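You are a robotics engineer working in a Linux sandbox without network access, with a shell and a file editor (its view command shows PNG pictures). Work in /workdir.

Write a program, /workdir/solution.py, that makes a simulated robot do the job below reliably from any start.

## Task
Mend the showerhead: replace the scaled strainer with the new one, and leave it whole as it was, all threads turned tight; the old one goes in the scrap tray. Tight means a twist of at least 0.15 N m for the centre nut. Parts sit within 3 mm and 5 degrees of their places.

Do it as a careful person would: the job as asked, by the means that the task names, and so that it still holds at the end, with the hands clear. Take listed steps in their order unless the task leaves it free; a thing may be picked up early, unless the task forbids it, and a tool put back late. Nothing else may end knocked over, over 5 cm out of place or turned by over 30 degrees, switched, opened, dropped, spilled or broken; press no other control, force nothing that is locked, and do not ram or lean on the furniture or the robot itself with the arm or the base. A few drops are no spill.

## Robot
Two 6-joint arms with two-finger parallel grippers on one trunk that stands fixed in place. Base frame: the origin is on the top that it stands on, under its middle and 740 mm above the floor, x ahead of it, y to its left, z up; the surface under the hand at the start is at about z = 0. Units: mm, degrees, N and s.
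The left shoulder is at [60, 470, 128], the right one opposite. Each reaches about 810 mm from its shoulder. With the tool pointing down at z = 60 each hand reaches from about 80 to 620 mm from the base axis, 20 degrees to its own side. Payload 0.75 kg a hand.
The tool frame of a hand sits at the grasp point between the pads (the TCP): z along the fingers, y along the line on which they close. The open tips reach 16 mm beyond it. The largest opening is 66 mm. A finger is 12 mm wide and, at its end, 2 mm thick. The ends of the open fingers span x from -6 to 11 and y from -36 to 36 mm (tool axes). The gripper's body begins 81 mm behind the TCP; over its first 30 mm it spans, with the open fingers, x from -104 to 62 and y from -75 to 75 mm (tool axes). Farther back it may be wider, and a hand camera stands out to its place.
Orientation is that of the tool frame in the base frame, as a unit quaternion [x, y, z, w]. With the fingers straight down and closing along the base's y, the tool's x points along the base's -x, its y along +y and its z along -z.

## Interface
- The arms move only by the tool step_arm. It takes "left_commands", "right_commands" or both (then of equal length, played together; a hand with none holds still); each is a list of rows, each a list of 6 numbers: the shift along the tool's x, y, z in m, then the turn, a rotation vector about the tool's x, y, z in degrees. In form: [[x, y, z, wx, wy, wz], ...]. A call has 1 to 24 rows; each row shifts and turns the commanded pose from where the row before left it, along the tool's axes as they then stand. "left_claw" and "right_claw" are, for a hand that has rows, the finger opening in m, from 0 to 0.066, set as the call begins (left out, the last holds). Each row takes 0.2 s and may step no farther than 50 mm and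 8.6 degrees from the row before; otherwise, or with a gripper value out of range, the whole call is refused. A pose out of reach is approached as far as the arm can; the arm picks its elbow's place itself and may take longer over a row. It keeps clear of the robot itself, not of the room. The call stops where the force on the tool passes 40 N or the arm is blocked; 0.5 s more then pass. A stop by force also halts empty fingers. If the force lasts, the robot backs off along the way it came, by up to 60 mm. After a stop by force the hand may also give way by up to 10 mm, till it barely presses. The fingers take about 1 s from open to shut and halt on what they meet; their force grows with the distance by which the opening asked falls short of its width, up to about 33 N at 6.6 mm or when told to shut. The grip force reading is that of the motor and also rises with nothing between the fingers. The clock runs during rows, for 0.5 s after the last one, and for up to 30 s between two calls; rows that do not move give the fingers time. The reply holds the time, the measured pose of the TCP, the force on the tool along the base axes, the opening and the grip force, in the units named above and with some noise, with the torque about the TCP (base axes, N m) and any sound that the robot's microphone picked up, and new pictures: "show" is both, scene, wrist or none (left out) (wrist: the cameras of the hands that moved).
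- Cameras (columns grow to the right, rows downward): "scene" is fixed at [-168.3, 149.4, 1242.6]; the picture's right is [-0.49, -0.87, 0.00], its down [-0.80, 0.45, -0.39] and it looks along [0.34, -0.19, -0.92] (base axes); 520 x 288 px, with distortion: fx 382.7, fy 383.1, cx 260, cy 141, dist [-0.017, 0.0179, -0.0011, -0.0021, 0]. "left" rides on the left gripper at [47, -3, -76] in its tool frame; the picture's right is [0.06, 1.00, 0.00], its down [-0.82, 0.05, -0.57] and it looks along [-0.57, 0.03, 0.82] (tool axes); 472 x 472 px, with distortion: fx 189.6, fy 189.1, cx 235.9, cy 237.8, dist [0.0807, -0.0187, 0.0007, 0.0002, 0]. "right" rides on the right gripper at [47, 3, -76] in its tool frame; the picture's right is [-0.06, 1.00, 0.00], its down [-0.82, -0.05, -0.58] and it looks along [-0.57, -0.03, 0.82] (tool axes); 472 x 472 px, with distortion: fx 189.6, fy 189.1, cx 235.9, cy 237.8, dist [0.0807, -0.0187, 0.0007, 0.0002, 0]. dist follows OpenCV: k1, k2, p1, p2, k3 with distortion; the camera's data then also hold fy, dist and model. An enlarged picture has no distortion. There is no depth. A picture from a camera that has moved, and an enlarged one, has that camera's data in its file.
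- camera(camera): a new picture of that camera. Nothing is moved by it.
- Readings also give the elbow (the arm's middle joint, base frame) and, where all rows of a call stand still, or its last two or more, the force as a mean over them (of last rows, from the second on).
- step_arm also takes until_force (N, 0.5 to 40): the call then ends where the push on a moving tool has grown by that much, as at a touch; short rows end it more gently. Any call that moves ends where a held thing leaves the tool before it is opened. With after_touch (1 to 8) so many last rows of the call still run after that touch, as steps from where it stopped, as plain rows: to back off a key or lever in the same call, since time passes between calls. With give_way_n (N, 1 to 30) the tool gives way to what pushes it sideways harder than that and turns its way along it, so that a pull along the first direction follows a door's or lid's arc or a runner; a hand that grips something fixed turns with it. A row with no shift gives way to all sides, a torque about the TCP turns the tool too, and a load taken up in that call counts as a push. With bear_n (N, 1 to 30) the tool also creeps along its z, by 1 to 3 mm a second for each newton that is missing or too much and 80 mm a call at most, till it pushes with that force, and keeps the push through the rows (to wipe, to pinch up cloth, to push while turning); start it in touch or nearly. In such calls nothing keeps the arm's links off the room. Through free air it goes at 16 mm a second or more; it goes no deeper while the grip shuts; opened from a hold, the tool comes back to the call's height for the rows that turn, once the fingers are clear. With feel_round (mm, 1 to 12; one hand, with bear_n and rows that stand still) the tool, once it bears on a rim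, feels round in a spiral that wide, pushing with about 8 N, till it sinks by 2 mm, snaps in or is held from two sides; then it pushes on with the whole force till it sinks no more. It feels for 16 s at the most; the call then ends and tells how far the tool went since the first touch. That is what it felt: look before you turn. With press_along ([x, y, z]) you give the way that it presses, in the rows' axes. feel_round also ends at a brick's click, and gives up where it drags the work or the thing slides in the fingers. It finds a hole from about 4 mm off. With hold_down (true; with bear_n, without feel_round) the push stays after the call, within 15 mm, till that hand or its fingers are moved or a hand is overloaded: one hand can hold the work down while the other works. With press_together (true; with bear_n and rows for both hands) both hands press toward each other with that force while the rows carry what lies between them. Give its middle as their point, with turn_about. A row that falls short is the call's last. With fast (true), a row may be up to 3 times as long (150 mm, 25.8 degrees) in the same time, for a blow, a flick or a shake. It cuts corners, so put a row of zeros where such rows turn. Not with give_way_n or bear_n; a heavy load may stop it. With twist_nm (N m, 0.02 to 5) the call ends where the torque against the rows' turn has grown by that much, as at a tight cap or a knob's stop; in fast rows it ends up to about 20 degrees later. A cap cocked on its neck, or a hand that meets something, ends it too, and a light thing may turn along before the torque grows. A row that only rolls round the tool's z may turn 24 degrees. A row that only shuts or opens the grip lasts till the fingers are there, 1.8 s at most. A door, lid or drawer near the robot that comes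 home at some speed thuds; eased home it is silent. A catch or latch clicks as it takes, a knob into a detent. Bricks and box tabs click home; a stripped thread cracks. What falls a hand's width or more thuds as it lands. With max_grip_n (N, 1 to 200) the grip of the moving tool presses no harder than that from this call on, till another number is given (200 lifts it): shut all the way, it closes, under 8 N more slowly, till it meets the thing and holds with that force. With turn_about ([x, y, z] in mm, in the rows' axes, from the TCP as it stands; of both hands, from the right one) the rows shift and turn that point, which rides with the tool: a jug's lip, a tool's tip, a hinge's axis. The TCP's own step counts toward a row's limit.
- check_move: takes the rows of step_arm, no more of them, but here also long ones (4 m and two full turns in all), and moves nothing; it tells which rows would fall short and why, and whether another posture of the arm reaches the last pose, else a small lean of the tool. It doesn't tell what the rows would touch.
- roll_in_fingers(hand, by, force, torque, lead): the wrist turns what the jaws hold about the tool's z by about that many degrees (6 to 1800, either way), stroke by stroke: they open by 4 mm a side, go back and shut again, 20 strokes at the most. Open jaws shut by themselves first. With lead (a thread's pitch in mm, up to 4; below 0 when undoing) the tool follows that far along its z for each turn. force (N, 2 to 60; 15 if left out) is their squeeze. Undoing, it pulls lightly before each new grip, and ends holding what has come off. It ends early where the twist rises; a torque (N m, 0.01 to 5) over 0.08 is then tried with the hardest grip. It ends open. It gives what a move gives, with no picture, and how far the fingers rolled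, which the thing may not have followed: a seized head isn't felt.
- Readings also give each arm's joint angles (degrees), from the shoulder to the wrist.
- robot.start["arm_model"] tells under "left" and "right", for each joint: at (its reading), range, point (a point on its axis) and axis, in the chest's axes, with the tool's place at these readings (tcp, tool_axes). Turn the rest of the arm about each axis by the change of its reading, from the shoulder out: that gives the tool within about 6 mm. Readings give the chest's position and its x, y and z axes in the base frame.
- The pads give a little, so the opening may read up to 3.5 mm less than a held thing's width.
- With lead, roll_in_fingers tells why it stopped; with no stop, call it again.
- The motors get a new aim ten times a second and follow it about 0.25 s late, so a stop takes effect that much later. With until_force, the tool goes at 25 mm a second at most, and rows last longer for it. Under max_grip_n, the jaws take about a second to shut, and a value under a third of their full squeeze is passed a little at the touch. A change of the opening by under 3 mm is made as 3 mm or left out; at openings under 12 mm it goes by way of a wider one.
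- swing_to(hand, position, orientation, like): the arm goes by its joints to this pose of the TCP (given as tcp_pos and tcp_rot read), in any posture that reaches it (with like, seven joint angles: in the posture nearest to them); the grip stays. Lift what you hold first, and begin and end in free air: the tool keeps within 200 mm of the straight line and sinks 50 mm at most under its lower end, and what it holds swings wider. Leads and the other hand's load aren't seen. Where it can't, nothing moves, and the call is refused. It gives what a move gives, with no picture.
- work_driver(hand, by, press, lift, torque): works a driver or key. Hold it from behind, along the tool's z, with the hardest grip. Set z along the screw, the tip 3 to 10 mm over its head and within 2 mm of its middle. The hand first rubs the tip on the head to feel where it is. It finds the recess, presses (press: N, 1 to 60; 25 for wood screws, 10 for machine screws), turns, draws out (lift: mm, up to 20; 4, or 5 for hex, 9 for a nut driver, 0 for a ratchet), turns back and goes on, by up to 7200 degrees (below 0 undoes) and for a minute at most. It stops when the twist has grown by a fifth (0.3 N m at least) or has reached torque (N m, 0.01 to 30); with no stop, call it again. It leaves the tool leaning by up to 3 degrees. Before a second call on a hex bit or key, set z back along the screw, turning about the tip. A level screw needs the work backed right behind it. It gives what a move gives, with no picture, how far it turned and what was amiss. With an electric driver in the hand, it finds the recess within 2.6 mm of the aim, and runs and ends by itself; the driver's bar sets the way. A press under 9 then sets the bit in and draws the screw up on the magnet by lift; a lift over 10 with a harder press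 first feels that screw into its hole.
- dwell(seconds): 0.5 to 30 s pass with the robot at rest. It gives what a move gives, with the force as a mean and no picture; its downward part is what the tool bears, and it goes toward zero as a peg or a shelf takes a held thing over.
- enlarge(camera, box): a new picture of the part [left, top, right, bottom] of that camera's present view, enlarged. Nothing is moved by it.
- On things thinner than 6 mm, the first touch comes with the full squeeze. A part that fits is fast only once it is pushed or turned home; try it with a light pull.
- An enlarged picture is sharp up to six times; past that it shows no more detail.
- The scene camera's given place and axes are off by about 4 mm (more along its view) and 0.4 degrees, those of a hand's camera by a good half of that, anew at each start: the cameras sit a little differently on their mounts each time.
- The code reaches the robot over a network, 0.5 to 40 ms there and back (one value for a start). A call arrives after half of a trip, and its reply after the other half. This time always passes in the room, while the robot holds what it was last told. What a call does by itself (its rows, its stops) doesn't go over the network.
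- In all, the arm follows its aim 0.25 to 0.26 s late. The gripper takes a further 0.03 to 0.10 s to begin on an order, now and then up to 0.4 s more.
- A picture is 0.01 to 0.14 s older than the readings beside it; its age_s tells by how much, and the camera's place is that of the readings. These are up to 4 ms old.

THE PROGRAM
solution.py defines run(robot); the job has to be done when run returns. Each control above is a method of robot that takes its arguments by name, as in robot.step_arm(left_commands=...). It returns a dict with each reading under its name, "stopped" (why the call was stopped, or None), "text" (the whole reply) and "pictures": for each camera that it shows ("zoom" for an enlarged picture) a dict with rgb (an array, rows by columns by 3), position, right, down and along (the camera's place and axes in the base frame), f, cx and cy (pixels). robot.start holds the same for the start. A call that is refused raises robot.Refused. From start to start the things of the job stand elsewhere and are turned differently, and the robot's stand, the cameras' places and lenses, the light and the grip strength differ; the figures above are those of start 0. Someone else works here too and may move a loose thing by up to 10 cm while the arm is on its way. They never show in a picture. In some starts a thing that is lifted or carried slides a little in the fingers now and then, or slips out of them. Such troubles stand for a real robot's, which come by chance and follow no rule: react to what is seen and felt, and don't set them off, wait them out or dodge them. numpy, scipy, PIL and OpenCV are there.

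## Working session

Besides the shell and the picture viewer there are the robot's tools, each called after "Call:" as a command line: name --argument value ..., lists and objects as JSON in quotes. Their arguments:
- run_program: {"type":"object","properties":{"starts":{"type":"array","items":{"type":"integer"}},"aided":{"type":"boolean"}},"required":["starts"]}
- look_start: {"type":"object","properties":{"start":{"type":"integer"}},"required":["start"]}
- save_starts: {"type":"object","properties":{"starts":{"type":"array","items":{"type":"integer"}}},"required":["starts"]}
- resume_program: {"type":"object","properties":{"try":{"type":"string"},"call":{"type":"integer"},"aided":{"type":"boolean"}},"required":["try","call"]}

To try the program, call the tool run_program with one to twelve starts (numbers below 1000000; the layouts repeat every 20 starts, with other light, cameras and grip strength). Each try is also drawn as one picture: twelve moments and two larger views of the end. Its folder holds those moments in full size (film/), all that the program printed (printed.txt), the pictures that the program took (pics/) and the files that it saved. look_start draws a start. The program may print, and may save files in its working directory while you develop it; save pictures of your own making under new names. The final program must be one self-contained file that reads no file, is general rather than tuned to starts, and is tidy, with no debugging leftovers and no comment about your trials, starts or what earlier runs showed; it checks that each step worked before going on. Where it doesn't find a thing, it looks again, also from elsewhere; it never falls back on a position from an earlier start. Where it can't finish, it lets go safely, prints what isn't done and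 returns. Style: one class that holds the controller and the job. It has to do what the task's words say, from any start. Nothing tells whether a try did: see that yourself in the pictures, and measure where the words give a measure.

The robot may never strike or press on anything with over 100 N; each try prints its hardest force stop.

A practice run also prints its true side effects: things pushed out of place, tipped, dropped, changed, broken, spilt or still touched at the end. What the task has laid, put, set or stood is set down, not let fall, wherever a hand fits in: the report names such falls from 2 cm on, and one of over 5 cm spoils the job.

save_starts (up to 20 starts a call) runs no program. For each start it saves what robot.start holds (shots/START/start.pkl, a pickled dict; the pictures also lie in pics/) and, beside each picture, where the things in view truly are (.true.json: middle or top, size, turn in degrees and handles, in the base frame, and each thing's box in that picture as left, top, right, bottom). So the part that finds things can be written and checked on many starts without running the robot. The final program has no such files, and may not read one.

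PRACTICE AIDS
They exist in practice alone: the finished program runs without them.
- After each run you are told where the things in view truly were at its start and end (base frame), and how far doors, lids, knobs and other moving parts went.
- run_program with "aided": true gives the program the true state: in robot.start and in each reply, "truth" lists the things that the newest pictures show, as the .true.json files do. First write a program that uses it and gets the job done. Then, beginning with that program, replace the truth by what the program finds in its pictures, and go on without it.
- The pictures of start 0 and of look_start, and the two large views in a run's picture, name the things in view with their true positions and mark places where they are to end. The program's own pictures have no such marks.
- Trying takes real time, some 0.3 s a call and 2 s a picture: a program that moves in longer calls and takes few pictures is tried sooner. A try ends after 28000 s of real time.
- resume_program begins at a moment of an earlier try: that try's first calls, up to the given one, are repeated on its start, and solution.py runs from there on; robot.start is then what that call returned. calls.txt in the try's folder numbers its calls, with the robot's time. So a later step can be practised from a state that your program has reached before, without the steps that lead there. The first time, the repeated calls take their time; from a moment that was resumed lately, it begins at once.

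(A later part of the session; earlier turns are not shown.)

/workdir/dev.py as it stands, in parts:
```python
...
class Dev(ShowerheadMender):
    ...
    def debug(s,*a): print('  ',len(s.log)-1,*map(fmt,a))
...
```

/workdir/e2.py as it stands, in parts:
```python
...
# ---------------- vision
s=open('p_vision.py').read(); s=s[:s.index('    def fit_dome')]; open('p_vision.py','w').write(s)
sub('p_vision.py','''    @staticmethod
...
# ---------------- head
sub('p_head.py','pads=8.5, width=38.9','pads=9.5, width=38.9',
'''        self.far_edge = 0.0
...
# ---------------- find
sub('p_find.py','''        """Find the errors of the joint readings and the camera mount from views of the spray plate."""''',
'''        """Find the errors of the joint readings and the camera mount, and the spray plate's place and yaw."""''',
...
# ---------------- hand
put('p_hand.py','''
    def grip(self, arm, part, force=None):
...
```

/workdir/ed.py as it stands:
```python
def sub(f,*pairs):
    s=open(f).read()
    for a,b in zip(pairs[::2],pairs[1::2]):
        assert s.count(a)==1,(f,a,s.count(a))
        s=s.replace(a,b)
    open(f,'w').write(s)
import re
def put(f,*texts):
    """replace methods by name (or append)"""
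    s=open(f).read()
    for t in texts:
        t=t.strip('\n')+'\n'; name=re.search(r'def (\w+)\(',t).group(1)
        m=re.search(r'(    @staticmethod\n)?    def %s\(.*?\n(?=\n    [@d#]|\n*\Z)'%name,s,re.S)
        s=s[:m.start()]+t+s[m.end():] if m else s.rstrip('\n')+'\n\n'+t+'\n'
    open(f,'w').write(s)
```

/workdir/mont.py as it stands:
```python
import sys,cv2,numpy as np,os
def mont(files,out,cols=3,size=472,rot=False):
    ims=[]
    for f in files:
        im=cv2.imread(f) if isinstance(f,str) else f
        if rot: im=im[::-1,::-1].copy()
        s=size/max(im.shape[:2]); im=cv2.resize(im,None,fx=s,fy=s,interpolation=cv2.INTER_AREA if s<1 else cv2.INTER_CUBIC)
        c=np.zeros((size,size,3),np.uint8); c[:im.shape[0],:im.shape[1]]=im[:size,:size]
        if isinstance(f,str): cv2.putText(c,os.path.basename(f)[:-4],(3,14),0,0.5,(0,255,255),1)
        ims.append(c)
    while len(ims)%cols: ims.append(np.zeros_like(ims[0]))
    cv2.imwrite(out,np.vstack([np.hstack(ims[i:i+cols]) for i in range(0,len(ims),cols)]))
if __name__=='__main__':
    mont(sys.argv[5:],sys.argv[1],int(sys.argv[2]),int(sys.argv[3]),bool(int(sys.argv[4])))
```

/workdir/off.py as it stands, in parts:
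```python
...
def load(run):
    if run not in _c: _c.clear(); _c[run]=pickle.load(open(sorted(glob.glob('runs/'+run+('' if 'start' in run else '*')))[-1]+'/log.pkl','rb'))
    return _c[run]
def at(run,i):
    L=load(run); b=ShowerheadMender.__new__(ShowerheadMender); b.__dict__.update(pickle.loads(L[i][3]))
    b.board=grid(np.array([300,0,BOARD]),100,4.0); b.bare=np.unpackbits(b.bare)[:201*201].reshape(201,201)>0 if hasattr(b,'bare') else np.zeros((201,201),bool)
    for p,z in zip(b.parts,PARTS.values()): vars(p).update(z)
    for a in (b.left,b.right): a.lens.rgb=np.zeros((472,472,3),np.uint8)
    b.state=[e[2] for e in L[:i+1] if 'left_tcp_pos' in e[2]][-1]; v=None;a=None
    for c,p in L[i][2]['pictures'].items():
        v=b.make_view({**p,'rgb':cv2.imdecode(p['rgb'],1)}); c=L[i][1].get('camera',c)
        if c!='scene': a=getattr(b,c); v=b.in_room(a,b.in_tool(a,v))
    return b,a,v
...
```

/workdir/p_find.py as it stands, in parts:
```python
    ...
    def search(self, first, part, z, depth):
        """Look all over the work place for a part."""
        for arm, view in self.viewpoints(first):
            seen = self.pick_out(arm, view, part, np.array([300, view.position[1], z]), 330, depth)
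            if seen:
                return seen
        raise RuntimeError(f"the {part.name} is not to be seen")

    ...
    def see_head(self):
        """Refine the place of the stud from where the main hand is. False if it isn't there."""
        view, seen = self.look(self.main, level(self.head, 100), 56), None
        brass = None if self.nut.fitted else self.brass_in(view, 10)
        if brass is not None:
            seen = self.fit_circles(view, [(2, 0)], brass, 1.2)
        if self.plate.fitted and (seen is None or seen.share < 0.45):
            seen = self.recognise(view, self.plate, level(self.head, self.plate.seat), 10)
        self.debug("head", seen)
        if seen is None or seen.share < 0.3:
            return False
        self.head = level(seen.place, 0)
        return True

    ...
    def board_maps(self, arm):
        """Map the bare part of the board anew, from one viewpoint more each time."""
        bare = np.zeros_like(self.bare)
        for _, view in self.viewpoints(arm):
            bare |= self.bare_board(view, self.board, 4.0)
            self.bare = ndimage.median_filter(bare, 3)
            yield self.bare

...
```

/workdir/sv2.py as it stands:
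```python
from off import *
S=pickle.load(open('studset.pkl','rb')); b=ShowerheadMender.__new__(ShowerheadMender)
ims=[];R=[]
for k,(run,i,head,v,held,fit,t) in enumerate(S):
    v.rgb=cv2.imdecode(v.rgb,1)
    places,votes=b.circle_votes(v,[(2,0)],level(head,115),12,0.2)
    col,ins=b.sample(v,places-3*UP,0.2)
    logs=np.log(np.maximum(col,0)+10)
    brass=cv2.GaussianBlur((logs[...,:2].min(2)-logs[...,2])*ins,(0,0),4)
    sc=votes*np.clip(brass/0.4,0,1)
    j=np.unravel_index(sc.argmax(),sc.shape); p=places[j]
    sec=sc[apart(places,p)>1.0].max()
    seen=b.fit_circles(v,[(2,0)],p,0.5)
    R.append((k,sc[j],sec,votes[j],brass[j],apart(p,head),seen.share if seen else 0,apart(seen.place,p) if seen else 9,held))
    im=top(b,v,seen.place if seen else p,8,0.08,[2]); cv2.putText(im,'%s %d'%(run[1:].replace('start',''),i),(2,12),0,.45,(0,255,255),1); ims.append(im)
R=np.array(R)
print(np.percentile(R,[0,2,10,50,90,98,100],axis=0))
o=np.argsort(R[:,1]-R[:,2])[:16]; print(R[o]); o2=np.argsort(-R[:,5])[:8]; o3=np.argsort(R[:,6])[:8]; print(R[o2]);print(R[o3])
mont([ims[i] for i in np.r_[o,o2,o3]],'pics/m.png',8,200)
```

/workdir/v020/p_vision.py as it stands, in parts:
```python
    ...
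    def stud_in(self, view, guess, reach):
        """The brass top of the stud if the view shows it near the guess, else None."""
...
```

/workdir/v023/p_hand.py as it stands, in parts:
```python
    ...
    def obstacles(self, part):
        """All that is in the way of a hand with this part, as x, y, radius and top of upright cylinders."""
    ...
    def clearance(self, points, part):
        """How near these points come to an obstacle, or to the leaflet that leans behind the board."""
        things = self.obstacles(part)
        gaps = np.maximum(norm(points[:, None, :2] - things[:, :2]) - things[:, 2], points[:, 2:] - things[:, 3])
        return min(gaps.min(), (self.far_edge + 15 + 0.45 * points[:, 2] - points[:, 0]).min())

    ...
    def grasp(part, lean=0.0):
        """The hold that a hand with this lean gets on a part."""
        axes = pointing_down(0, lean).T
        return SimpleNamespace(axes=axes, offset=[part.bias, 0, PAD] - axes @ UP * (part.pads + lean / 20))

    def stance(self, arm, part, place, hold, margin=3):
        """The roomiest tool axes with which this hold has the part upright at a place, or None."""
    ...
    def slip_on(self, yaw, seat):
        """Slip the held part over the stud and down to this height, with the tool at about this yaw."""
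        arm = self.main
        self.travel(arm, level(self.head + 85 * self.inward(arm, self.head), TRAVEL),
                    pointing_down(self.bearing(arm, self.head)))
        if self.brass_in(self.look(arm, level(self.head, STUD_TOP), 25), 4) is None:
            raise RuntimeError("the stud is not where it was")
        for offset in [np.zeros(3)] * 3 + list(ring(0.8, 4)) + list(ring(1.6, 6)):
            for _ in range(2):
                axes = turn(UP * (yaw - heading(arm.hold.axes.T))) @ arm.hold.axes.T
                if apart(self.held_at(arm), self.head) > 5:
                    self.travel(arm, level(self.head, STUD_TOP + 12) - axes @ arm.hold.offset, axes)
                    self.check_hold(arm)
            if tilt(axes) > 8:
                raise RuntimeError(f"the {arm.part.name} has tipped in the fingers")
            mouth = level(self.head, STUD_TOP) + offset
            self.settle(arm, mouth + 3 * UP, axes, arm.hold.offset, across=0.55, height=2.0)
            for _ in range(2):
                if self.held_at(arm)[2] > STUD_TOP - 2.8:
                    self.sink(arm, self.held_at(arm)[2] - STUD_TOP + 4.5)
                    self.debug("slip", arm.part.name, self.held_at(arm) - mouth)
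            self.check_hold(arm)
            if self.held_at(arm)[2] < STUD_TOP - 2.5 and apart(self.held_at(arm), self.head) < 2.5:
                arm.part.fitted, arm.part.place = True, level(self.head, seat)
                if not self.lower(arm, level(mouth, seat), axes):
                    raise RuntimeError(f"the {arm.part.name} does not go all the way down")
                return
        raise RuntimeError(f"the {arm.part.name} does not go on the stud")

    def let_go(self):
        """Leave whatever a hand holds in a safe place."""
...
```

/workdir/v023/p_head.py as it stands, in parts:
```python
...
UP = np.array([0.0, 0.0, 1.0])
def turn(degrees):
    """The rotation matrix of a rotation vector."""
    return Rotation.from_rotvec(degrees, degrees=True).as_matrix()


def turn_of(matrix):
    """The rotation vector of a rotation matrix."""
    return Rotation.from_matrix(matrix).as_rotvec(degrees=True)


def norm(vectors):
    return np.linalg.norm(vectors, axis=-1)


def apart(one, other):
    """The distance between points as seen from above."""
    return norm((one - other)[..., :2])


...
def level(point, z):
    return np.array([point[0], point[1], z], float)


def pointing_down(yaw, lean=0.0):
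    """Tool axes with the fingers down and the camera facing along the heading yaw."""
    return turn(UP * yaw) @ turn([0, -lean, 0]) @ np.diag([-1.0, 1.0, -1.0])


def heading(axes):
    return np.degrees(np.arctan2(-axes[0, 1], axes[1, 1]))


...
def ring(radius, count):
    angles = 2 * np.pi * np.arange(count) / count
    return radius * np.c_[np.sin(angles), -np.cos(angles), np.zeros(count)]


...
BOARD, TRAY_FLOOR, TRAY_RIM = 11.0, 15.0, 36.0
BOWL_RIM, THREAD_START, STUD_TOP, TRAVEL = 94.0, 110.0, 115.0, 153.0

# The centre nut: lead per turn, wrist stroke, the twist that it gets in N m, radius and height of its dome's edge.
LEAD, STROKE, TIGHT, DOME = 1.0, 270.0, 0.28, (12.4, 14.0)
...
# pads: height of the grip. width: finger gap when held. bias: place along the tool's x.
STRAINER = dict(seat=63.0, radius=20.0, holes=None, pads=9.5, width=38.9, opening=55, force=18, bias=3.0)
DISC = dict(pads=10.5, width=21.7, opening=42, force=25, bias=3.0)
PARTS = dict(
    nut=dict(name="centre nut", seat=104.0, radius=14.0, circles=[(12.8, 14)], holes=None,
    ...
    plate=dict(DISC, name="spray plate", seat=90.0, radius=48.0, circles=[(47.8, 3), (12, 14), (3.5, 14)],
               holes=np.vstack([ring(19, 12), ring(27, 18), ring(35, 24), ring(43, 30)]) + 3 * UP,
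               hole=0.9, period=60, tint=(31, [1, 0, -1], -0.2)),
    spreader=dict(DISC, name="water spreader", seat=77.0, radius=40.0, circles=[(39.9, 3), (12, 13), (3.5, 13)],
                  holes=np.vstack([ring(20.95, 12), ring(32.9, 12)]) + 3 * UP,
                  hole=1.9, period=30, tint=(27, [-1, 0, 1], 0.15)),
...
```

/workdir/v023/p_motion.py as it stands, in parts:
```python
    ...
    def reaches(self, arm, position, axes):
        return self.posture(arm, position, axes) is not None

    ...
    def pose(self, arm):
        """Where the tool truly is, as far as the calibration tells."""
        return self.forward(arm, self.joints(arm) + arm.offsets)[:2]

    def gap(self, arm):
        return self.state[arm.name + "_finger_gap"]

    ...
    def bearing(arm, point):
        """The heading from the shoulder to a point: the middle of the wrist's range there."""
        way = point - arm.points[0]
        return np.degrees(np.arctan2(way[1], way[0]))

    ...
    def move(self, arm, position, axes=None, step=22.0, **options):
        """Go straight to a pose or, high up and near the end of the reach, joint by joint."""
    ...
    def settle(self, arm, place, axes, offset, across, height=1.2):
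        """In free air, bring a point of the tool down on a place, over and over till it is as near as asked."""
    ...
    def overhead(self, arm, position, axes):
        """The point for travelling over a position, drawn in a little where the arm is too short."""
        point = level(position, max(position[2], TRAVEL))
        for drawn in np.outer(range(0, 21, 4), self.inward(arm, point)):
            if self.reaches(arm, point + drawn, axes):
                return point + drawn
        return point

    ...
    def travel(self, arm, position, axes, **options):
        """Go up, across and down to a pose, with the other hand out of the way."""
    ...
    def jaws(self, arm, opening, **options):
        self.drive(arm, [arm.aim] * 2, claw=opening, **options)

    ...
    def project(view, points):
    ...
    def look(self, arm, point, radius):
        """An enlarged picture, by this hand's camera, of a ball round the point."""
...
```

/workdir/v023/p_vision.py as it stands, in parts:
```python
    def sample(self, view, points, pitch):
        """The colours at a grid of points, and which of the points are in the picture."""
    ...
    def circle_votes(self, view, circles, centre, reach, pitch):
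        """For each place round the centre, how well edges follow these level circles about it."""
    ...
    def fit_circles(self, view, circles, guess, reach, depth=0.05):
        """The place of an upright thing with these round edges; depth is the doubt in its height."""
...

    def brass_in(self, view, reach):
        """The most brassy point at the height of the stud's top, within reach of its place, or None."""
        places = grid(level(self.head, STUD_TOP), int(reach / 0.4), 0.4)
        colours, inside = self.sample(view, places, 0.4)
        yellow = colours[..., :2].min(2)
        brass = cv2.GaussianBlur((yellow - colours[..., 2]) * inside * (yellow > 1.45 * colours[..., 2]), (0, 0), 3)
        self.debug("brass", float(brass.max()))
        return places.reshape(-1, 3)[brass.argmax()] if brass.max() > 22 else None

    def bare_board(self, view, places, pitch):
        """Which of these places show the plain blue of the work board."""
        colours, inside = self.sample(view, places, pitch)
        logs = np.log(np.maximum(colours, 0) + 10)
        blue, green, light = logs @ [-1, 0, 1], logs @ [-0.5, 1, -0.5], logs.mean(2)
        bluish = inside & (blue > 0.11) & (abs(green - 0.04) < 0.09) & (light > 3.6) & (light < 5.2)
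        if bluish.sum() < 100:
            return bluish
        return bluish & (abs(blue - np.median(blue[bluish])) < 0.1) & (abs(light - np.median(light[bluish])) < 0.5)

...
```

View /workdir/pics/m.png

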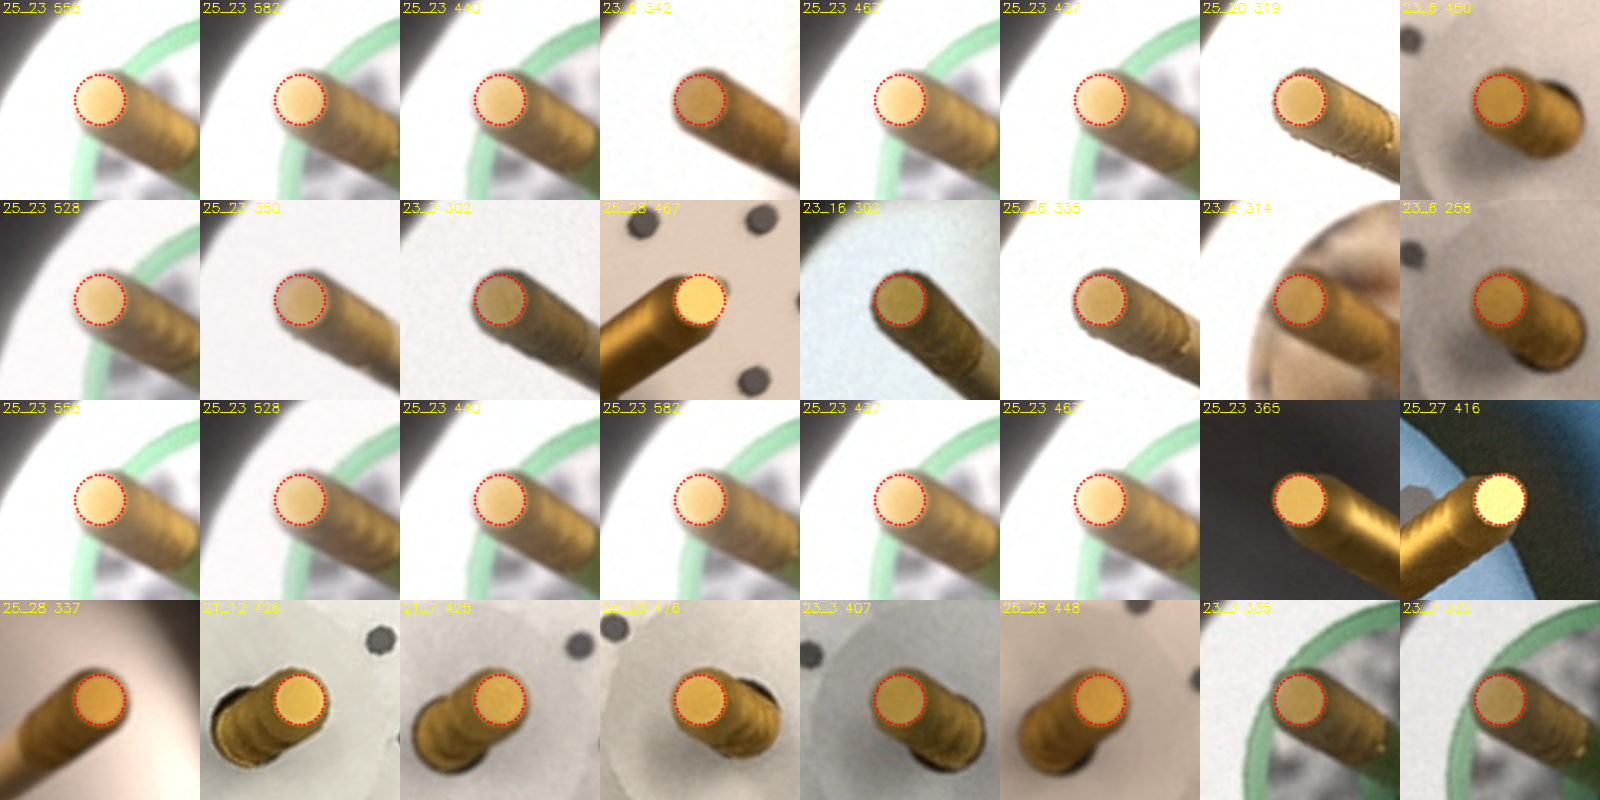

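```bash
cd /workdir && python3 - <<'E'
from ed import *
s=open('p_vision.py').read()
a=s.index('    def brass_in'); b=s.index('    def bare_board')
s=s[:a]+'''    def stud_in(self, view, reach):
        """The round top of the brass stud, if the view shows it within reach of its place, else None."""
        places, votes = self.circle_votes(view, [STUD_FACE], level(self.head, STUD_TOP), reach, 0.2)
        logs = np.log(np.maximum(self.sample(view, places - 3 * UP, 0.2)[0], 0) + 10)
        votes *= np.clip(cv2.GaussianBlur(logs[..., :2].min(2) - logs[..., 2], (0, 0), 4) / 0.3, 0, 1)
        self.debug("brass", float(votes.max()))
        if votes.max() < 0.52:
            return None
        return self.fit_circles(view, [STUD_FACE], places.reshape(-1, 3)[votes.argmax()], 0.5)

'''+s[b:]
open('p_vision.py','w').write(s)
sub('p_head.py',"""TRAVEL = 94.0, 110.0, 115.0, 153.0
""","""TRAVEL = 94.0, 110.0, 115.0, 153.0
STUD_FACE = (2.0, 0.0)
""")
sub('p_find.py','''        view, seen = self.look(self.main, level(self.head, 100), 56), None
        brass = None if self.nut.fitted else self.brass_in(view, 10)
        if brass is not None:
            seen = self.fit_circles(view, [(2, 0)], brass, 1.2)
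''','''        view = self.look(self.main, level(self.head, 100), 56)
        seen = None if self.nut.fitted else self.stud_in(view, 10)
''')
sub('p_hand.py','self.brass_in(self.look(arm, level(self.head, STUD_TOP), 25), 4)','self.stud_in(self.look(arm, level(self.head, STUD_TOP), 25), 3)')
E
cat > dv.py <<'E'
from off import *
ims=[]
for run,i in [('024_start5',223),('024_start1',241),('024_start10',199),('024_start17',225),('024_start9',245),('024_start1',271),('024_start5',252),('024_start17',280),('024_start18',180)]:
    L=load(run); row=[]
    for j in range(i,min(i+12,len(L))):
        for k,p in L[j][2]['pictures'].items():
            if k=='scene': continue
            im=cv2.imdecode(p['rgb'],1)[::-1,::-1,::-1].copy(); cv2.putText(im,run[9:]+' '+str(j),(3,26),0,1,(0,255,255),2); row.append(im)
    row=[row[0]]+row[2:]; ims+=(row+[row[0]*0]*4)[:3]
mont(ims,'pics/m.png',6,320)
E
python3 dv.py
```

```text
(no output)
```

View /workdir/pics/m.png

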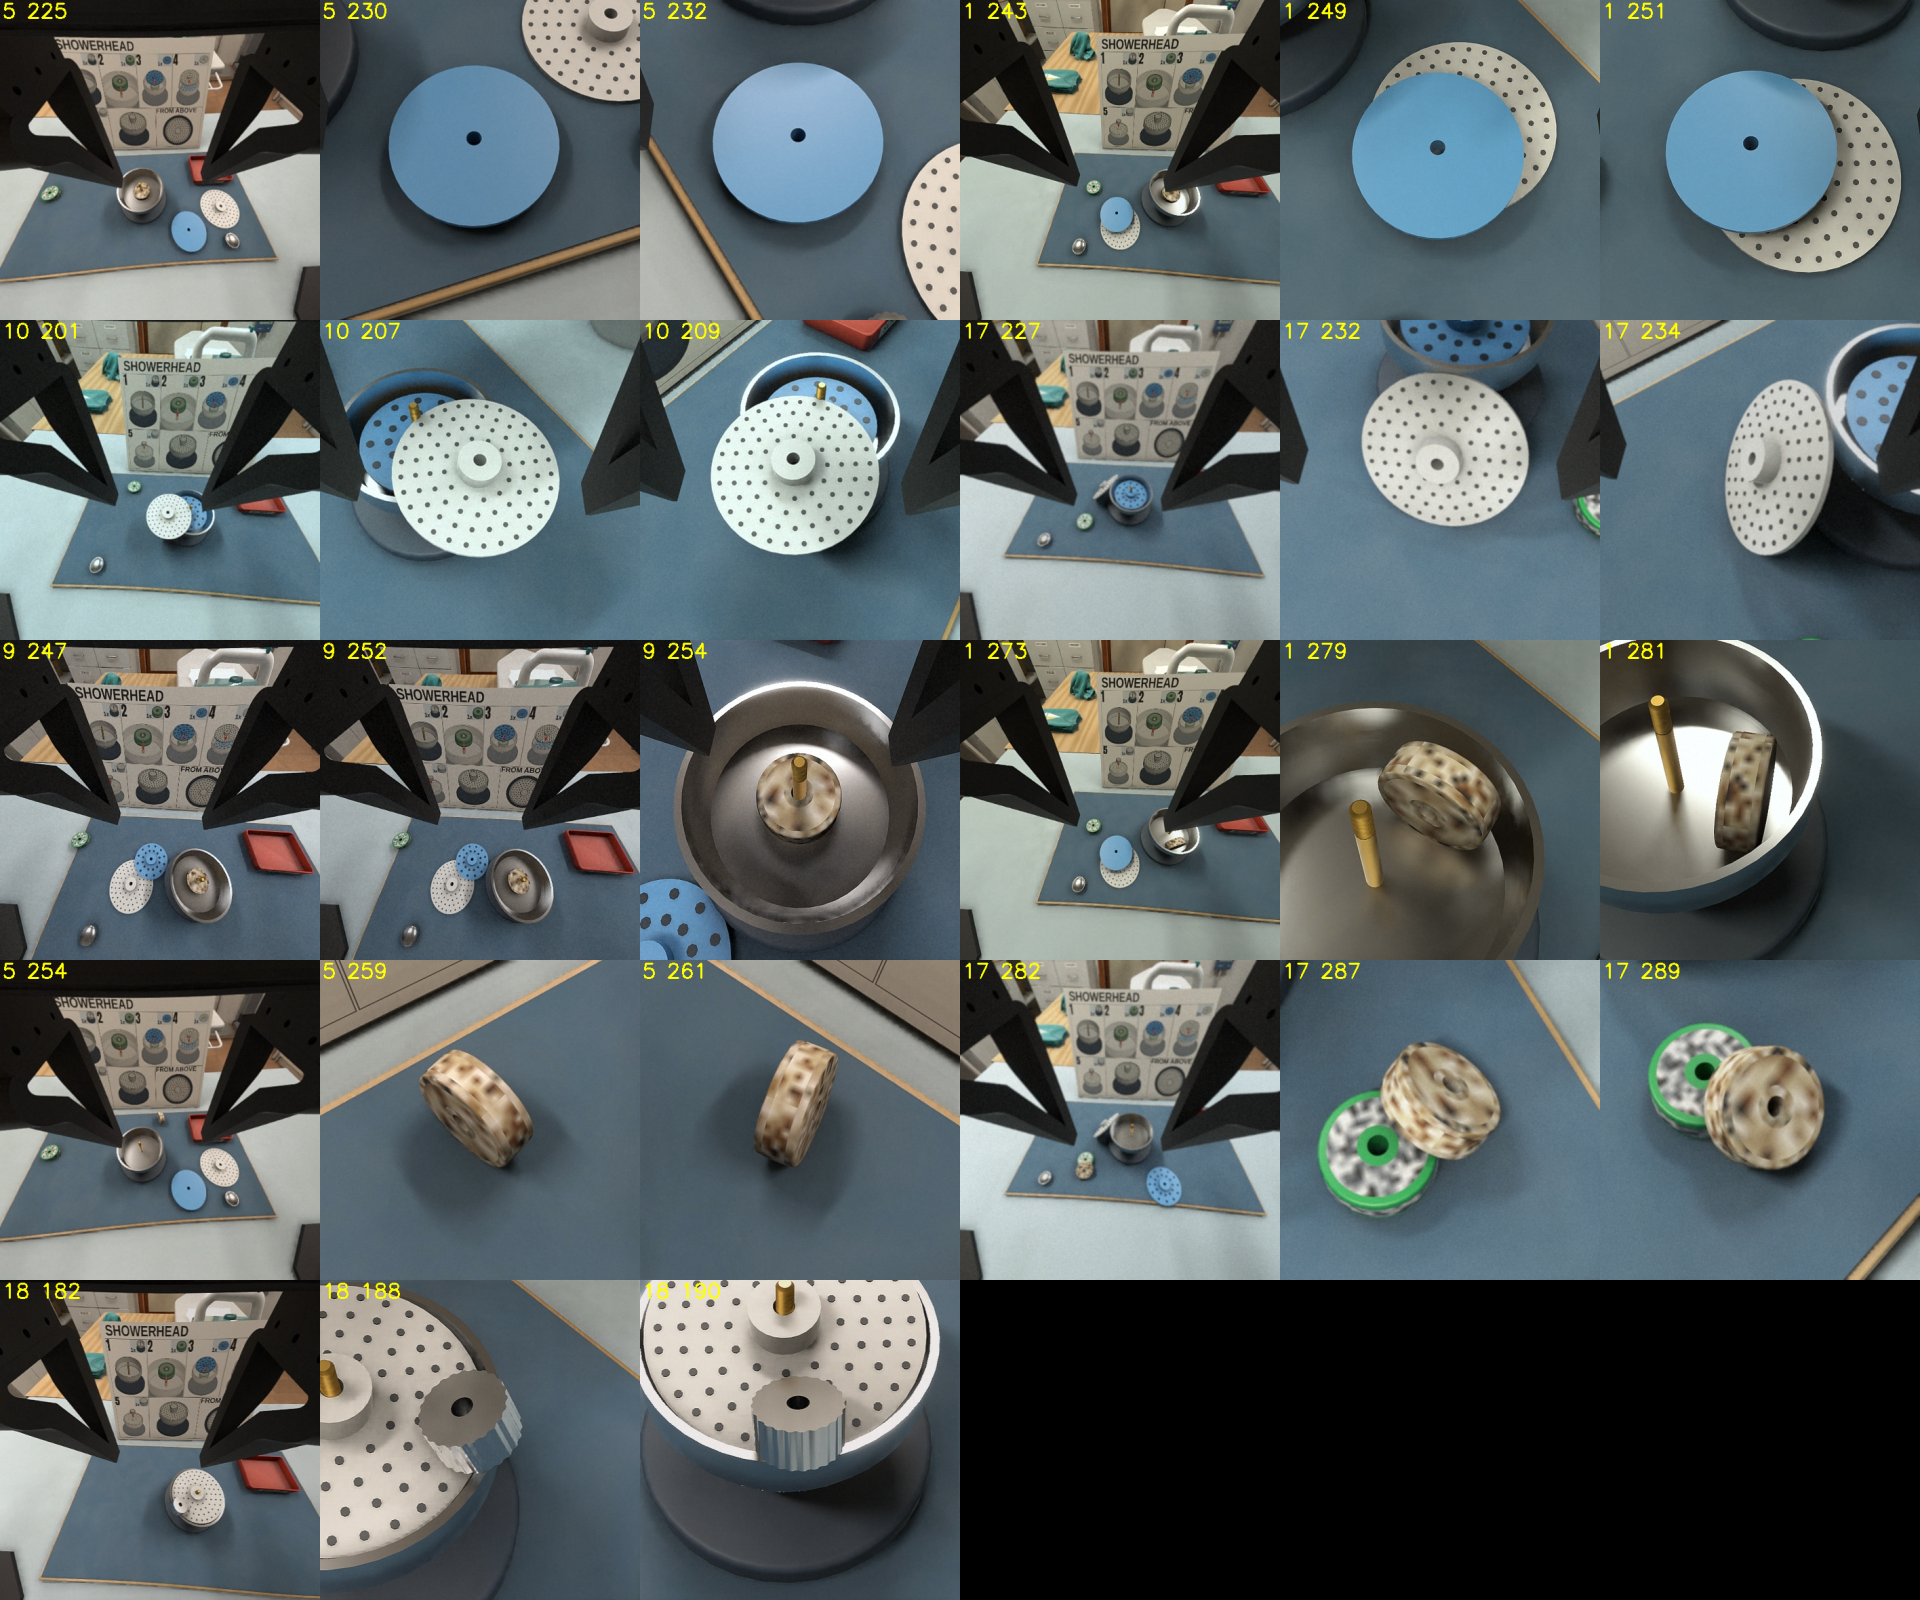

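```bash
cd /workdir
cat > p_fall.py <<'E'

    # ------------------------------------------------------------------ fallen parts

    @staticmethod
    def edge_field(view, point, blur):
        """The edges in a view as complex numbers of twice their angle, blurred by so many mm at the point."""
        sigma = max(0.8, blur * view.focal[0] / norm(point - view.position))
        dy, dx = np.gradient(cv2.GaussianBlur(view.rgb.astype(np.float32), (0, 0), sigma) * sigma, axis=(0, 1))
        return np.pad(((dx + 1j * dy) ** 2).sum(2) / ((dx * dx + dy * dy).sum(2) + KK), 1)

    def match(self, part, poses, views, fields, count):
        """How well the edges in the views follow the part's own; a pose is its middle and its axis."""
        middle, axis = poses[:, None, :3], poses[:, None, 3:]
        across = np.cross(axis, [0.83, 0.55, 0.09])
        across /= norm(across)[..., None]
        spokes = ring(1, count)[:, :1] * across + ring(1, count)[:, 1:2] * np.cross(axis, across)
        score = 0
        for view, field in zip(views, fields):
            votes = weights = 0
            for radius, height in part.edges:
                points = middle + height * axis + radius * spokes
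                rays = view.position - points
                shows = (np.sum(rays * axis, 2) * height > 0) | (np.sum(rays * spokes, 2) > 0) & (radius > 12)
                pixels = self.project(view, points)
                along = (np.roll(pixels, 1, 1) - np.roll(pixels, -1, 1)) @ [1, 1j]
                x, y = np.clip(pixels + 1.5, 0, len(field) - 1).astype(int).T
                votes = votes - radius ** 0.5 * np.sum(shows * (field[y, x].T * along.conj() / along).real, 1)
                weights = weights + radius ** 0.5 * shows.sum(1)
            score = score + np.maximum(votes / (weights + 1), 0) ** 2
        return np.sqrt(score / len(views))

    def fit_poses(self, part, views, middles, blurs):
        """The poses of a part, lying any way up near these middles, that suit the views; the best first."""
        random = np.random.default_rng(0)
        poses = np.c_[middles, Rotation.random(len(middles), random).apply(UP)]
        for blur in blurs:
            fields = [self.edge_field(view, middles.mean(0), blur) for view in views]
            count = 16 if len(poses) > 500 else 48
            scores = np.concatenate([self.match(part, some, views, fields, count) for some in np.array_split(poses, 40)])
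            best = np.argsort(-scores)[:int(np.clip(len(poses) / 6, 40, 1500))]
            poses, scores = poses[best], scores[best]
            for step in blur * np.geomspace(2, 0.5, 60):
                tried = poses + random.normal(size=poses.shape) * np.repeat([step, 1.5 * step / part.radius], 3)
                tried[:, 3:] *= random.choice([1, 1, 1, -1], (len(poses), 1)) / norm(tried[:, 3:])[:, None]
                gains = self.match(part, tried, views, fields, count) - scores
                poses[gains > 0], scores = tried[gains > 0], scores + np.maximum(gains, 0)
        return poses[np.argsort(-scores)], np.sort(scores)[::-1]
E
echo "p_head.py p_motion.py p_vision.py p_find.py p_hand.py p_fall.py p_job.py" > parts.txt
python3 - <<'E'
from ed import *
sub('p_head.py','STRAINER = dict(seat=63.0, radius=20.0, holes=None, pads','STRAINER = dict(seat=63.0, radius=20.0, edges=[(19.8, 7), (19.8, -7), (3.5, 7), (3.5, -7)], holes=None,\n                pads',
'''holes=None,
             tint=(7''','''holes=None,
             edges=[(13, 7), (13, -7), (3, -7)],
             tint=(7''',
'''               holes=np.vstack([ring(19''','''               edges=[(48, 1.5), (48, -1.5), (12, 12.5), (3.5, 12.5), (3.5, -1.5)],
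               holes=np.vstack([ring(19''',
'''                  holes=np.vstack([ring(20.95''','''                  edges=[(40, 1.5), (40, -1.5), (12, 11.5), (3.5, 11.5), (3.5, -1.5)],
                  holes=np.vstack([ring(20.95''')
E
cat > fallset.py <<'E'
from off import *
out=[]
for run,i,key in [('024_start3',207,'plate'),('024_start3',237,'spreader'),('024_start5',223,'spreader'),('024_start5',252,'old'),('024_start1',241,'spreader'),('024_start1',271,'old'),('024_start10',199,'plate'),('024_start17',225,'plate'),('024_start17',280,'old'),('024_start9',245,'spreader'),('024_start18',180,'nut')]:
    L=load(run); wide=[];close=[]
    for j in range(i,min(i+12,len(L))):
        for k,p in L[j][2]['pictures'].items():
            b,a,v=at(run,j); part=getattr(b,key)
            for x in L[j][2]['truth']:
                if x['name']==part.name and 'centre' in x: t=x
            if k=='zoom': close.append(v)
            elif k!='scene' and len(wide)<2: wide.append(v)
    if run=='024_start9': close=[]
    out.append((run,i,key,wide,close,t))
pickle.dump(out,open('fallset.pkl','wb'))
E
cat > ft.py <<'E'
from off import *
import off,time,sys
off.KK=float(sys.argv[1])
rng=np.random.default_rng(1)
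for run,i,key,wide,close,t in pickle.load(open('fallset.pkl','rb')):
    b,_,_=at(run,i); part=getattr(b,key); c=np.array(t['centre']); t0=time.time()
    def free(p):
        th=b.obstacles(part)[[0,2,3]+list(range(4,len(b.obstacles(part))))]
        return np.all(np.maximum(norm(p[:,None,:2]-th[:,:2])-th[:,2],p[:,2:3]-th[:,3])>0,1)
    m=rng.uniform([b.head[0]-220,b.head[1]-350,5],[b.far_edge,b.head[1]+350,120],(400000,3)); m=m[(m[:,2]<BOARD+25)|(apart(m,b.head)<110)]
    P,s=b.fit_poses(part,wide,m,(part.radius**.5*.7,2,1)); t1=time.time()
    ok=free(P); P,s=P[ok],s[ok]; cand=[]
    while len(P) and len(cand)<4:
        cand.append('%.2f@%d'%(s[0],norm(P[0,:3]-c))); ok=norm(P[:,:3]-P[0,:3])>25; P,s=P[ok],s[ok]
    print(run,key,len(m),'%.0fs'%(t1-t0),cand,end=' ')
    if close:
        P,s=b.fit_poses(part,close,c+rng.uniform(-25,25,(20000,3)),(3,1.5,0.7,0.4))
        print('| %.0fs'%(time.time()-t1),'%.2f'%s[0],P[0,:3]-c,'tilt %.0f'%np.degrees(np.arccos(P[0,5])),t['tilt'],end='')
    print(flush=True)
E
python3 fallset.py; python3 ft.py 100
```

```text
024_start3 plate 150184 11s ['0.84@7', '0.77@181'] | 9s 0.97 [-3.81  5.17  5.55] tilt 180 180
024_start3 spreader 150532 12s ['0.75@218', '0.75@10', '0.74@237', '0.71@246'] | 10s 0.85 [-4.59  6.02 -5.62] tilt 0 0
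024_start5 spreader 150159 11s ['0.72@257', '0.71@1', '0.70@218', '0.68@300'] | 9s 0.94 [0.88 1.67 4.28] tilt 180 180
024_start5 old 150533 7s ['0.82@139', '0.79@120', '0.75@109'] | 6s 0.64 [19.74 -5.55 32.39] tilt 64 90
024_start1 spreader 150461 11s ['0.80@4', '0.69@212', '0.68@225', '0.68@224'] | 6s 0.90 [1.84 2.75 4.58] tilt 178 178
024_start1 old 150437 8s ['0.74@154'] | 5s 0.62 [ 2.02  3.07 -1.35] tilt 90 90
024_start10 plate 150269 11s ['0.82@6', '0.70@212', '0.68@316', '0.68@179'] | 6s 0.88 [ 0.81  1.42 -5.79] tilt 8 8
024_start17 plate 150331 10s ['0.71@9', '0.69@102', '0.69@298', '0.69@261'] | 9s 0.79 [-3.38 -5.96 -3.43] tilt 56 57
024_start17 old 150522 9s ['0.77@326', '0.76@248', '0.76@268', '0.75@244'] | 8s 0.67 [-1.6  -1.39  0.63] tilt 140 39
024_start9 spreader 149828 10s ['0.68@375', '0.68@352', '0.68@267', '0.67@340'] 
024_start18 nut 149785 7s ['0.72@298', '0.68@274', '0.66@241', '0.66@191'] | 4s 0.50 [-0.49 -1.76  0.72] tilt 159 159
```

```bash
cd /workdir && python3 - <<'E'
from ed import *
put('p_fall.py','''
    def match(self, part, poses, views, fields, count):
        """How well edges of all directions follow the part's own in the views; a pose is its middle and axis."""
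        middle, axis = poses[:, None, :3], poses[:, None, 3:]
        (outer, half), circle, score = part.edges[0], ring(1, count), 0
        for view, field in zip(views, fields):
            across = np.cross(axis, view.position - middle)
            across /= norm(across)[..., None]
            spokes = circle[:, :1] * across + circle[:, 1:2] * np.cross(axis, across)
            lines = [(middle + side * outer * across + half * axis * [[-0.5], [0.5]], axis, half * count / 30)
                     for side in (-1, 1)]
            for radius, height in part.edges:
                points = middle + height * axis + radius * spokes
                rays = view.position - points
                shows = (np.sum(rays * axis, 2) * height > 0) | (np.sum(rays * spokes, 2) > 0) & (radius == outer)
                lines.append((points, np.roll(spokes, count // 4, 1), shows * radius ** 0.5))
            votes = lopsided = total = 0
            for points, tangents, weights in lines:
                pixels = self.project(view, points)
                along = (self.project(view, points + 0.2 * tangents) - pixels) @ [1, 1j] + 1e-9
                x, y = np.clip(pixels + 1.5, 0, len(field) - 1).astype(int).T
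                fits = -weights * (field[y, x].T * along.conj() / along).real
                votes, lopsided = votes + fits.sum(1), lopsided + np.sum(fits * along / along.conj(), 1)
                total = total + np.sum(weights + 0 * fits, 1)
            score = score + np.maximum((votes - LL * abs(lopsided)) / total, 0) ** 2
        return np.sqrt(score / len(views))
''')
sub('ft.py','off.KK=float(sys.argv[1])','off.KK=float(sys.argv[1]); off.LL=float(sys.argv[2])')
E
(python3 ft.py 100 0.8 > /tmp/a.txt &  python3 ft.py 25 0.8 > /tmp/b.txt; wait); cat /tmp/a.txt /tmp/b.txt
```

```text
024_start3 plate 150184 15s ['0.78@5'] | 13s 0.90 [-3.8   5.18  5.34] tilt 179 180
024_start3 spreader 150532 15s ['0.65@112', '0.60@9', '0.44@115'] | 14s 0.77 [-4.63  6.14 -5.68] tilt 1 0
024_start5 spreader 150159 16s ['0.66@1'] | 13s 0.89 [0.87 1.67 4.2 ] tilt 179 180
024_start5 old 150533 13s ['0.43@339'] | 12s 0.32 [ 0.99  0.63 -0.26] tilt 89 90
024_start1 spreader 150461 16s ['0.72@4'] | 9s 0.85 [1.89 2.9  4.82] tilt 178 178
024_start1 old 150437 13s [] | 7s 0.26 [-2.87 -2.   -9.15] tilt 142 90
024_start10 plate 150269 16s ['0.71@4'] | 8s 0.81 [ 0.87  1.67 -5.6 ] tilt 8 8
024_start17 plate 150331 19s [] | 13s 0.60 [-3.44 -5.97 -3.61] tilt 56 57
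024_start17 old 150522 13s [] | 11s 0.62 [-1.63 -1.44  0.25] tilt 140 39
024_start9 spreader 149828 15s ['0.60@15', '0.48@13', '0.41@148'] 
024_start18 nut 149785 11s ['0.47@8', '0.45@72', '0.41@36', '0.40@95'] | 6s 0.47 [-0.52 -1.83  0.94] tilt 161 159
024_start3 plate 150184 16s ['0.81@6'] | 12s 0.92 [-3.85  5.16  5.38] tilt 179 180
024_start3 spreader 150532 16s ['0.69@9', '0.63@114', '0.51@112'] | 14s 0.84 [-4.46  5.96 -5.7 ] tilt 1 0
024_start5 spreader 150159 16s ['0.69@2'] | 13s 0.92 [0.89 1.74 4.39] tilt 179 180
024_start5 old 150533 13s ['0.48@305', '0.47@329'] | 11s 0.41 [ 1.33  0.74 -1.28] tilt 89 90
024_start1 spreader 150461 14s ['0.77@3'] | 8s 0.91 [1.92 3.11 5.03] tilt 178 178
024_start1 old 150437 12s [] | 7s 0.31 [-3.35 -1.87 -4.49] tilt 66 90
024_start10 plate 150269 15s ['0.74@5'] | 9s 0.86 [ 0.86  1.6  -5.66] tilt 7 8
024_start17 plate 150331 16s [] | 13s 0.65 [-3.38 -5.96 -3.75] tilt 56 57
024_start17 old 150522 12s [] | 10s 0.69 [-1.48 -1.51  0.76] tilt 141 39
024_start9 spreader 149828 15s ['0.66@11', '0.53@18'] 
024_start18 nut 149785 10s ['0.53@73', '0.50@5', '0.46@97'] | 7s 0.54 [-0.01 -1.62  0.01] tilt 161 159
```

```bash
cd /workdir && python3 - <<'E'
from off import *
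for d in ['025_start24','025_start28','025_start29','025_start27','023_start13']:
    J=np.array([[r[h+'_joint angles'] for h in ('left','right')] for _,_,r,_ in load(d) if 'left_tcp_pos' in r])
    print(d,J.min((0,1)),J.max((0,1)))
E
```

```text
025_start24 [  11.7  -32.1    0.    16.7  -27.7   19.9 -136.2] [ 75.1  56.5   0.  124.8  28.2 106.1 134.4]
025_start28 [  10.   -31.6    0.    32.6  -25.2   20.7 -132.3] [ 75.4  46.1   0.  116.6  26.5 103.8 138.5]
025_start29 [  11.4  -31.7    0.    27.4  -27.6   21.9 -132.9] [ 92.1  49.3   0.  142.7  27.  110.4 138. ]
025_start27 [   9.7  -31.7    0.    31.8  -30.1   18.8 -134.9] [ 75.7  47.5   0.  118.5  29.  107.  150.3]
023_start13 [  10.6  -31.1    0.    34.1  -25.3   20.6 -137.7] [ 80.5  45.8   0.  135.3  27.4 106.1 132.9]
```

```bash
cd /workdir && python3 - <<'E'
from ed import *
put('p_fall.py','''
    def match(self, part, poses, views, fields, count):
        """How well edges of all directions follow the part's own in the best views; a pose is its middle and axis."""
        middle, axis = poses[:, None, :3], poses[:, None, 3:]
        (outer, half), circle, scores = part.edges[0], ring(1, count), []
        for view, field in zip(views, fields):
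            across = unit(np.cross(axis, view.position - middle))
            spokes = circle[:, :1] * across + circle[:, 1:2] * np.cross(axis, across)
            lines = [(middle + side * outer * across + half * axis * [[-0.5], [0.5]], axis, half * count / 30)
                     for side in (-1, 1)]
            for radius, height in part.edges:
                points = middle + height * axis + radius * spokes
                rays = view.position - points
                face, flank = np.sum(rays * axis, 2) * height > 0, np.sum(rays * spokes, 2) > 0
                weights = (face ^ flank) + WW * (face & flank) if radius == outer else WW * face
                lines.append((points, np.roll(spokes, count // 4, 1), weights * radius ** 0.5))
            votes = lopsided = total = 0
            for points, tangents, weights in lines:
                pixels = self.project(view, points)
                along = (self.project(view, points + 0.2 * tangents) - pixels) @ [1, 1j] + 1e-9
                x, y = np.clip(pixels + 1.5, 0, len(field) - 1).astype(int).T
                fits = -weights * (field[y, x].T * along.conj() / along).real
                votes, lopsided = votes + fits.sum(1), lopsided + np.sum(fits * along / along.conj(), 1)
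                total = total + np.sum(weights + 0 * fits, 1)
            scores.append((votes - LL * abs(lopsided)) / total)
        return np.sort(scores, 0)[-3:].mean(0)
''')
sub('p_head.py','def apart(','def unit(vectors):\n    return vectors / norm(vectors)[..., None]\n\n\ndef apart(')
E
cat > ft.py <<'E'
from off import *
import off,time,sys
off.KK,off.LL,off.WW=map(float,sys.argv[1:4])
rng=np.random.default_rng(1); ims=[]
for run,i,key,wide,close,t in pickle.load(open('fallset.pkl','rb')):
    b,_,_=at(run,i); part=getattr(b,key); c=np.array(t['centre']); t1=time.time()
    if close and (key in('old','nut') or '17' in run):
        P,s=b.fit_poses(part,close,c+rng.uniform(-30,30,(20000,3)),(2.5,1.2,0.6))
        o=(norm(P[:,:3]-P[0,:3])>5)|(abs(P[:,3:]@P[0,3:])<.9)
        print(run,key,'| %.0fs'%(time.time()-t1),'%.2f'%s[0],s[o][:1],P[0,:3]-c,'tilt %.0f'%np.degrees(np.arccos(P[0,5])),t['tilt'])
E
(python3 ft.py 25 0.5 0.4 > /tmp/a.txt &  python3 ft.py 10 0.5 0.15 > /tmp/b.txt; wait); cat /tmp/a.txt /tmp/b.txt
```

```text
024_start5 old | 10s 0.59 [] [0.85 0.52 0.18] tilt 89 90
024_start1 old | 8s 0.51 [0.39] [ 1.64  2.62 -0.91] tilt 92 90
024_start17 plate | 13s 0.74 [] [-3.38 -5.9  -3.29] tilt 55 57
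024_start17 old | 11s 0.77 [] [-1.72 -1.6   0.81] tilt 40 39
024_start18 nut | 6s 0.63 [0.46] [-0.26 -0.81  1.83] tilt 158 159
024_start5 old | 11s 0.67 [0.42] [ 1.06  0.85 -0.01] tilt 90 90
024_start1 old | 6s 0.47 [0.47] [3.   5.1  6.69] tilt 135 90
024_start17 plate | 13s 0.77 [] [-3.33 -5.82 -3.41] tilt 55 57
024_start17 old | 11s 0.78 [] [-2.21 -1.07  2.32] tilt 146 39
024_start18 nut | 6s 0.61 [0.49] [-1.05 -1.19  1.64] tilt 160 159
```

```bash
cd /workdir && cp -r p_*.py v023/ 2>/dev/null; python3 - <<'E'
from ed import *
s=open('p_fall.py').read()
s=s.replace('KK','25').replace('LL','0.5').replace('WW','0.4')
s=s[:s.index('    def fit_poses')]
s+='''    def fit_pose(self, part, views, centre, reach):
        """The pose of a part that lies any way up within reach of the centre, or None."""
        random = np.random.default_rng(0)
        poses = np.c_[centre + reach * random.uniform(-1, 1, (24000, 3)), unit(random.normal(size=(24000, 3)))]
        known = cKDTree([thing[:2] for thing in self.obstacles(part) if thing[2] > 10])

        def rate(tried):
            return self.match(part, tried, views, fields, count) * (known.query(tried[:, :2])[0] > 15)

        for blur, count, kept in ((2.5, 16, 1200), (1.2, 32, 200), (0.6, 48, 40)):
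            fields = [self.edge_field(view, centre, blur) for view in views]
            poses = poses[np.argsort(-np.concatenate([rate(some) for some in np.array_split(poses, 20)]))[:kept]]
            scores = rate(poses)
            for step in blur * np.geomspace(2, 0.4, 60):
                tried = poses + random.normal(size=poses.shape) * np.repeat([step, 1.5 * step / part.radius], 3)
                tried[:, 3:] = unit(tried[:, 3:]) * random.choice([1, 1, 1, -1], (kept, 1))
                gains = rate(tried) - scores
                poses[gains > 0], scores = tried[gains > 0], scores + np.maximum(gains, 0)
        middle, axis = poses[scores.argmax()].reshape(2, 3)
        if part in (self.old, self.new):
            axis = axis * np.sign(axis[2])
        axes = turn(unit(np.cross(UP, axis)) * np.degrees(np.arccos(axis[2])))
        half = part.edges[0][1] * axis
        tinted = any(self.tinted(view, part, middle + face, axes) for view in views for face in (half, -half))
        self.debug("pose", part.name, centre, len(views), float(scores.max()), tinted, middle, axis)
        return SimpleNamespace(place=middle - half, axes=axes) if scores.max() > 0.5 and tinted else None

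    def strays(self, part):
        """Where a lost part may be, as centre and reach: at whatever is new on the board, the showerhead, the tray."""
        *_, bare = self.board_maps(self.main)
        outline = cv2.convexHull(cv2.findNonZero(np.uint8(ndimage.binary_opening(bare, iterations=4))))
        covered = (cv2.fillConvexPoly(np.zeros(bare.shape, np.uint8), outline, 1) > 0) & ~bare
        for thing in [*self.obstacles(part), level(self.tray.place, 45)]:
            covered &= apart(self.board, thing[:3]) > thing[2] + 8
        size = ndimage.distance_transform_edt(covered)
        for _ in range(4):
            if size.max() >= 2:
                place = self.board.reshape(-1, 3)[size.argmax()]
                self.debug("stray", place, size.max())
                size[apart(self.board, place) < 45] = 0
                yield place + 20 * UP, np.array([35, 35, 25])
        yield level(self.head, BOWL_RIM), np.array([55, 55, 25])
        yield level(self.tray.place, TRAY_RIM), np.array([55, 55, 20])

    def close_views(self, point, radius):
        """Enlarged pictures of a ball round the point, from all sides that the nearer hand gets to."""
        arm, views = min(self.left, self.right, key=lambda arm: apart(arm.points[0], point)), []
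        for swing in (-120, -60, 0, 60, 120):
            axes = pointing_down(self.bearing(arm, point) + swing)
            position = self.overhead(arm, point + 50 * axes[:, 0] + 80 * UP, axes)
            if self.reaches(arm, position, axes) and self.clearance(position + gripper(66) @ axes.T, None) > 8:
                self.travel(arm, position, axes, claw=66)
                views.append(self.look(arm, point, radius))
        return views

    def hunt(self, part):
        """The pose of a part that may have fallen."""
        for centre, reach in self.strays(part):
            views = self.close_views(centre, part.radius + reach[0])
            seen = self.fit_pose(part, views, centre, reach) if len(views) > 1 else None
            if seen:
                return seen
        return self.search(self.main, part, BOARD, 5)

    @staticmethod
    def pinch(part, side, pitch):
        """The hold on a part's two faces at its edge, with the fingers pitched against them by so much."""
        half, swing = part.edges[0][1], turn([pitch * side, 0, 0])
        axes = swing @ turn([90 * side, 0, 0])
        return SimpleNamespace(axes=axes, offset=TIPS + swing @ UP * (part.radius - 15) - axes @ UP * half,
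                               opening=2 * half + 18)

    def salvage(self, part):
        """Pick up a part that lies askew, in whatever way there is room for, and put it down more upright."""
        holds = [self.grasp(part, lean) for lean in (0, 18, -18, 36)]
        holds += [self.pinch(part, side, pitch) for pitch in (0, 12, -12, 24, -24, 38, -38) for side in (1, -1)
                  if abs(pitch) < part.radius]
        holds += [self.grasp(part, lean) for lean in (-130, -138)] if part is self.nut else []
        for margin, hold, arm in itertools.product((8, 2, -8), holds, (self.main, self.helper)):
            axes = self.stance(arm, part, part.place, hold, margin, part.axes)
            if axes is not None:
                break
        else:
            raise RuntimeError(f"there is no way to pick up the {part.name}")
        self.debug("salvage", arm.name, margin, holds.index(hold) if 0 else turn_of(hold.axes), axes[:, 2], heading(axes))
        position = part.place - axes @ hold.offset
        self.travel(arm, position - 30 * axes[:, 2] + 20 * UP, axes, claw=hold.opening)
        self.settle(arm, position - 30 * axes[:, 2], axes, np.zeros(3), across=2.0, height=2.0)
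        self.move(arm, position, axes, step=3.0)
        self.debug("there", self.pose(arm)[0] - position)
        self.jaws(arm, 0, max_grip_n=part.force)
        arm.part, arm.hold, part.place = part, hold, None
        if abs(hold.axes[1, 2]) > 0.5:
            arm.hold = self.pinch(part, -np.sign(hold.axes[1, 2]), 0)
        self.move(arm, position + 45 * UP, axes, step=4.0)
        self.debug("lifted", self.gap(arm))
        self.let_go()

    def lay_down(self, arm):
        """Set a part that is held edgeways on its lowest edge, open, and lower it on one finger till it lies."""
        part, hold = arm.part, arm.hold
        upper = unit(level(hold.axes[:, 2], 0))
        slant = turn(np.cross(UP, upper) * 50) @ np.diag([-1.0, 1.0, -1.0])
        edge = hold.offset - part.radius * unit(np.cross(np.cross(hold.axes[:, 2], slant[:, 2]), hold.axes[:, 2]))
        self.debug("x")
'''
open('p_fall.py','w').write(s)
E
```

```text
(no output)
```

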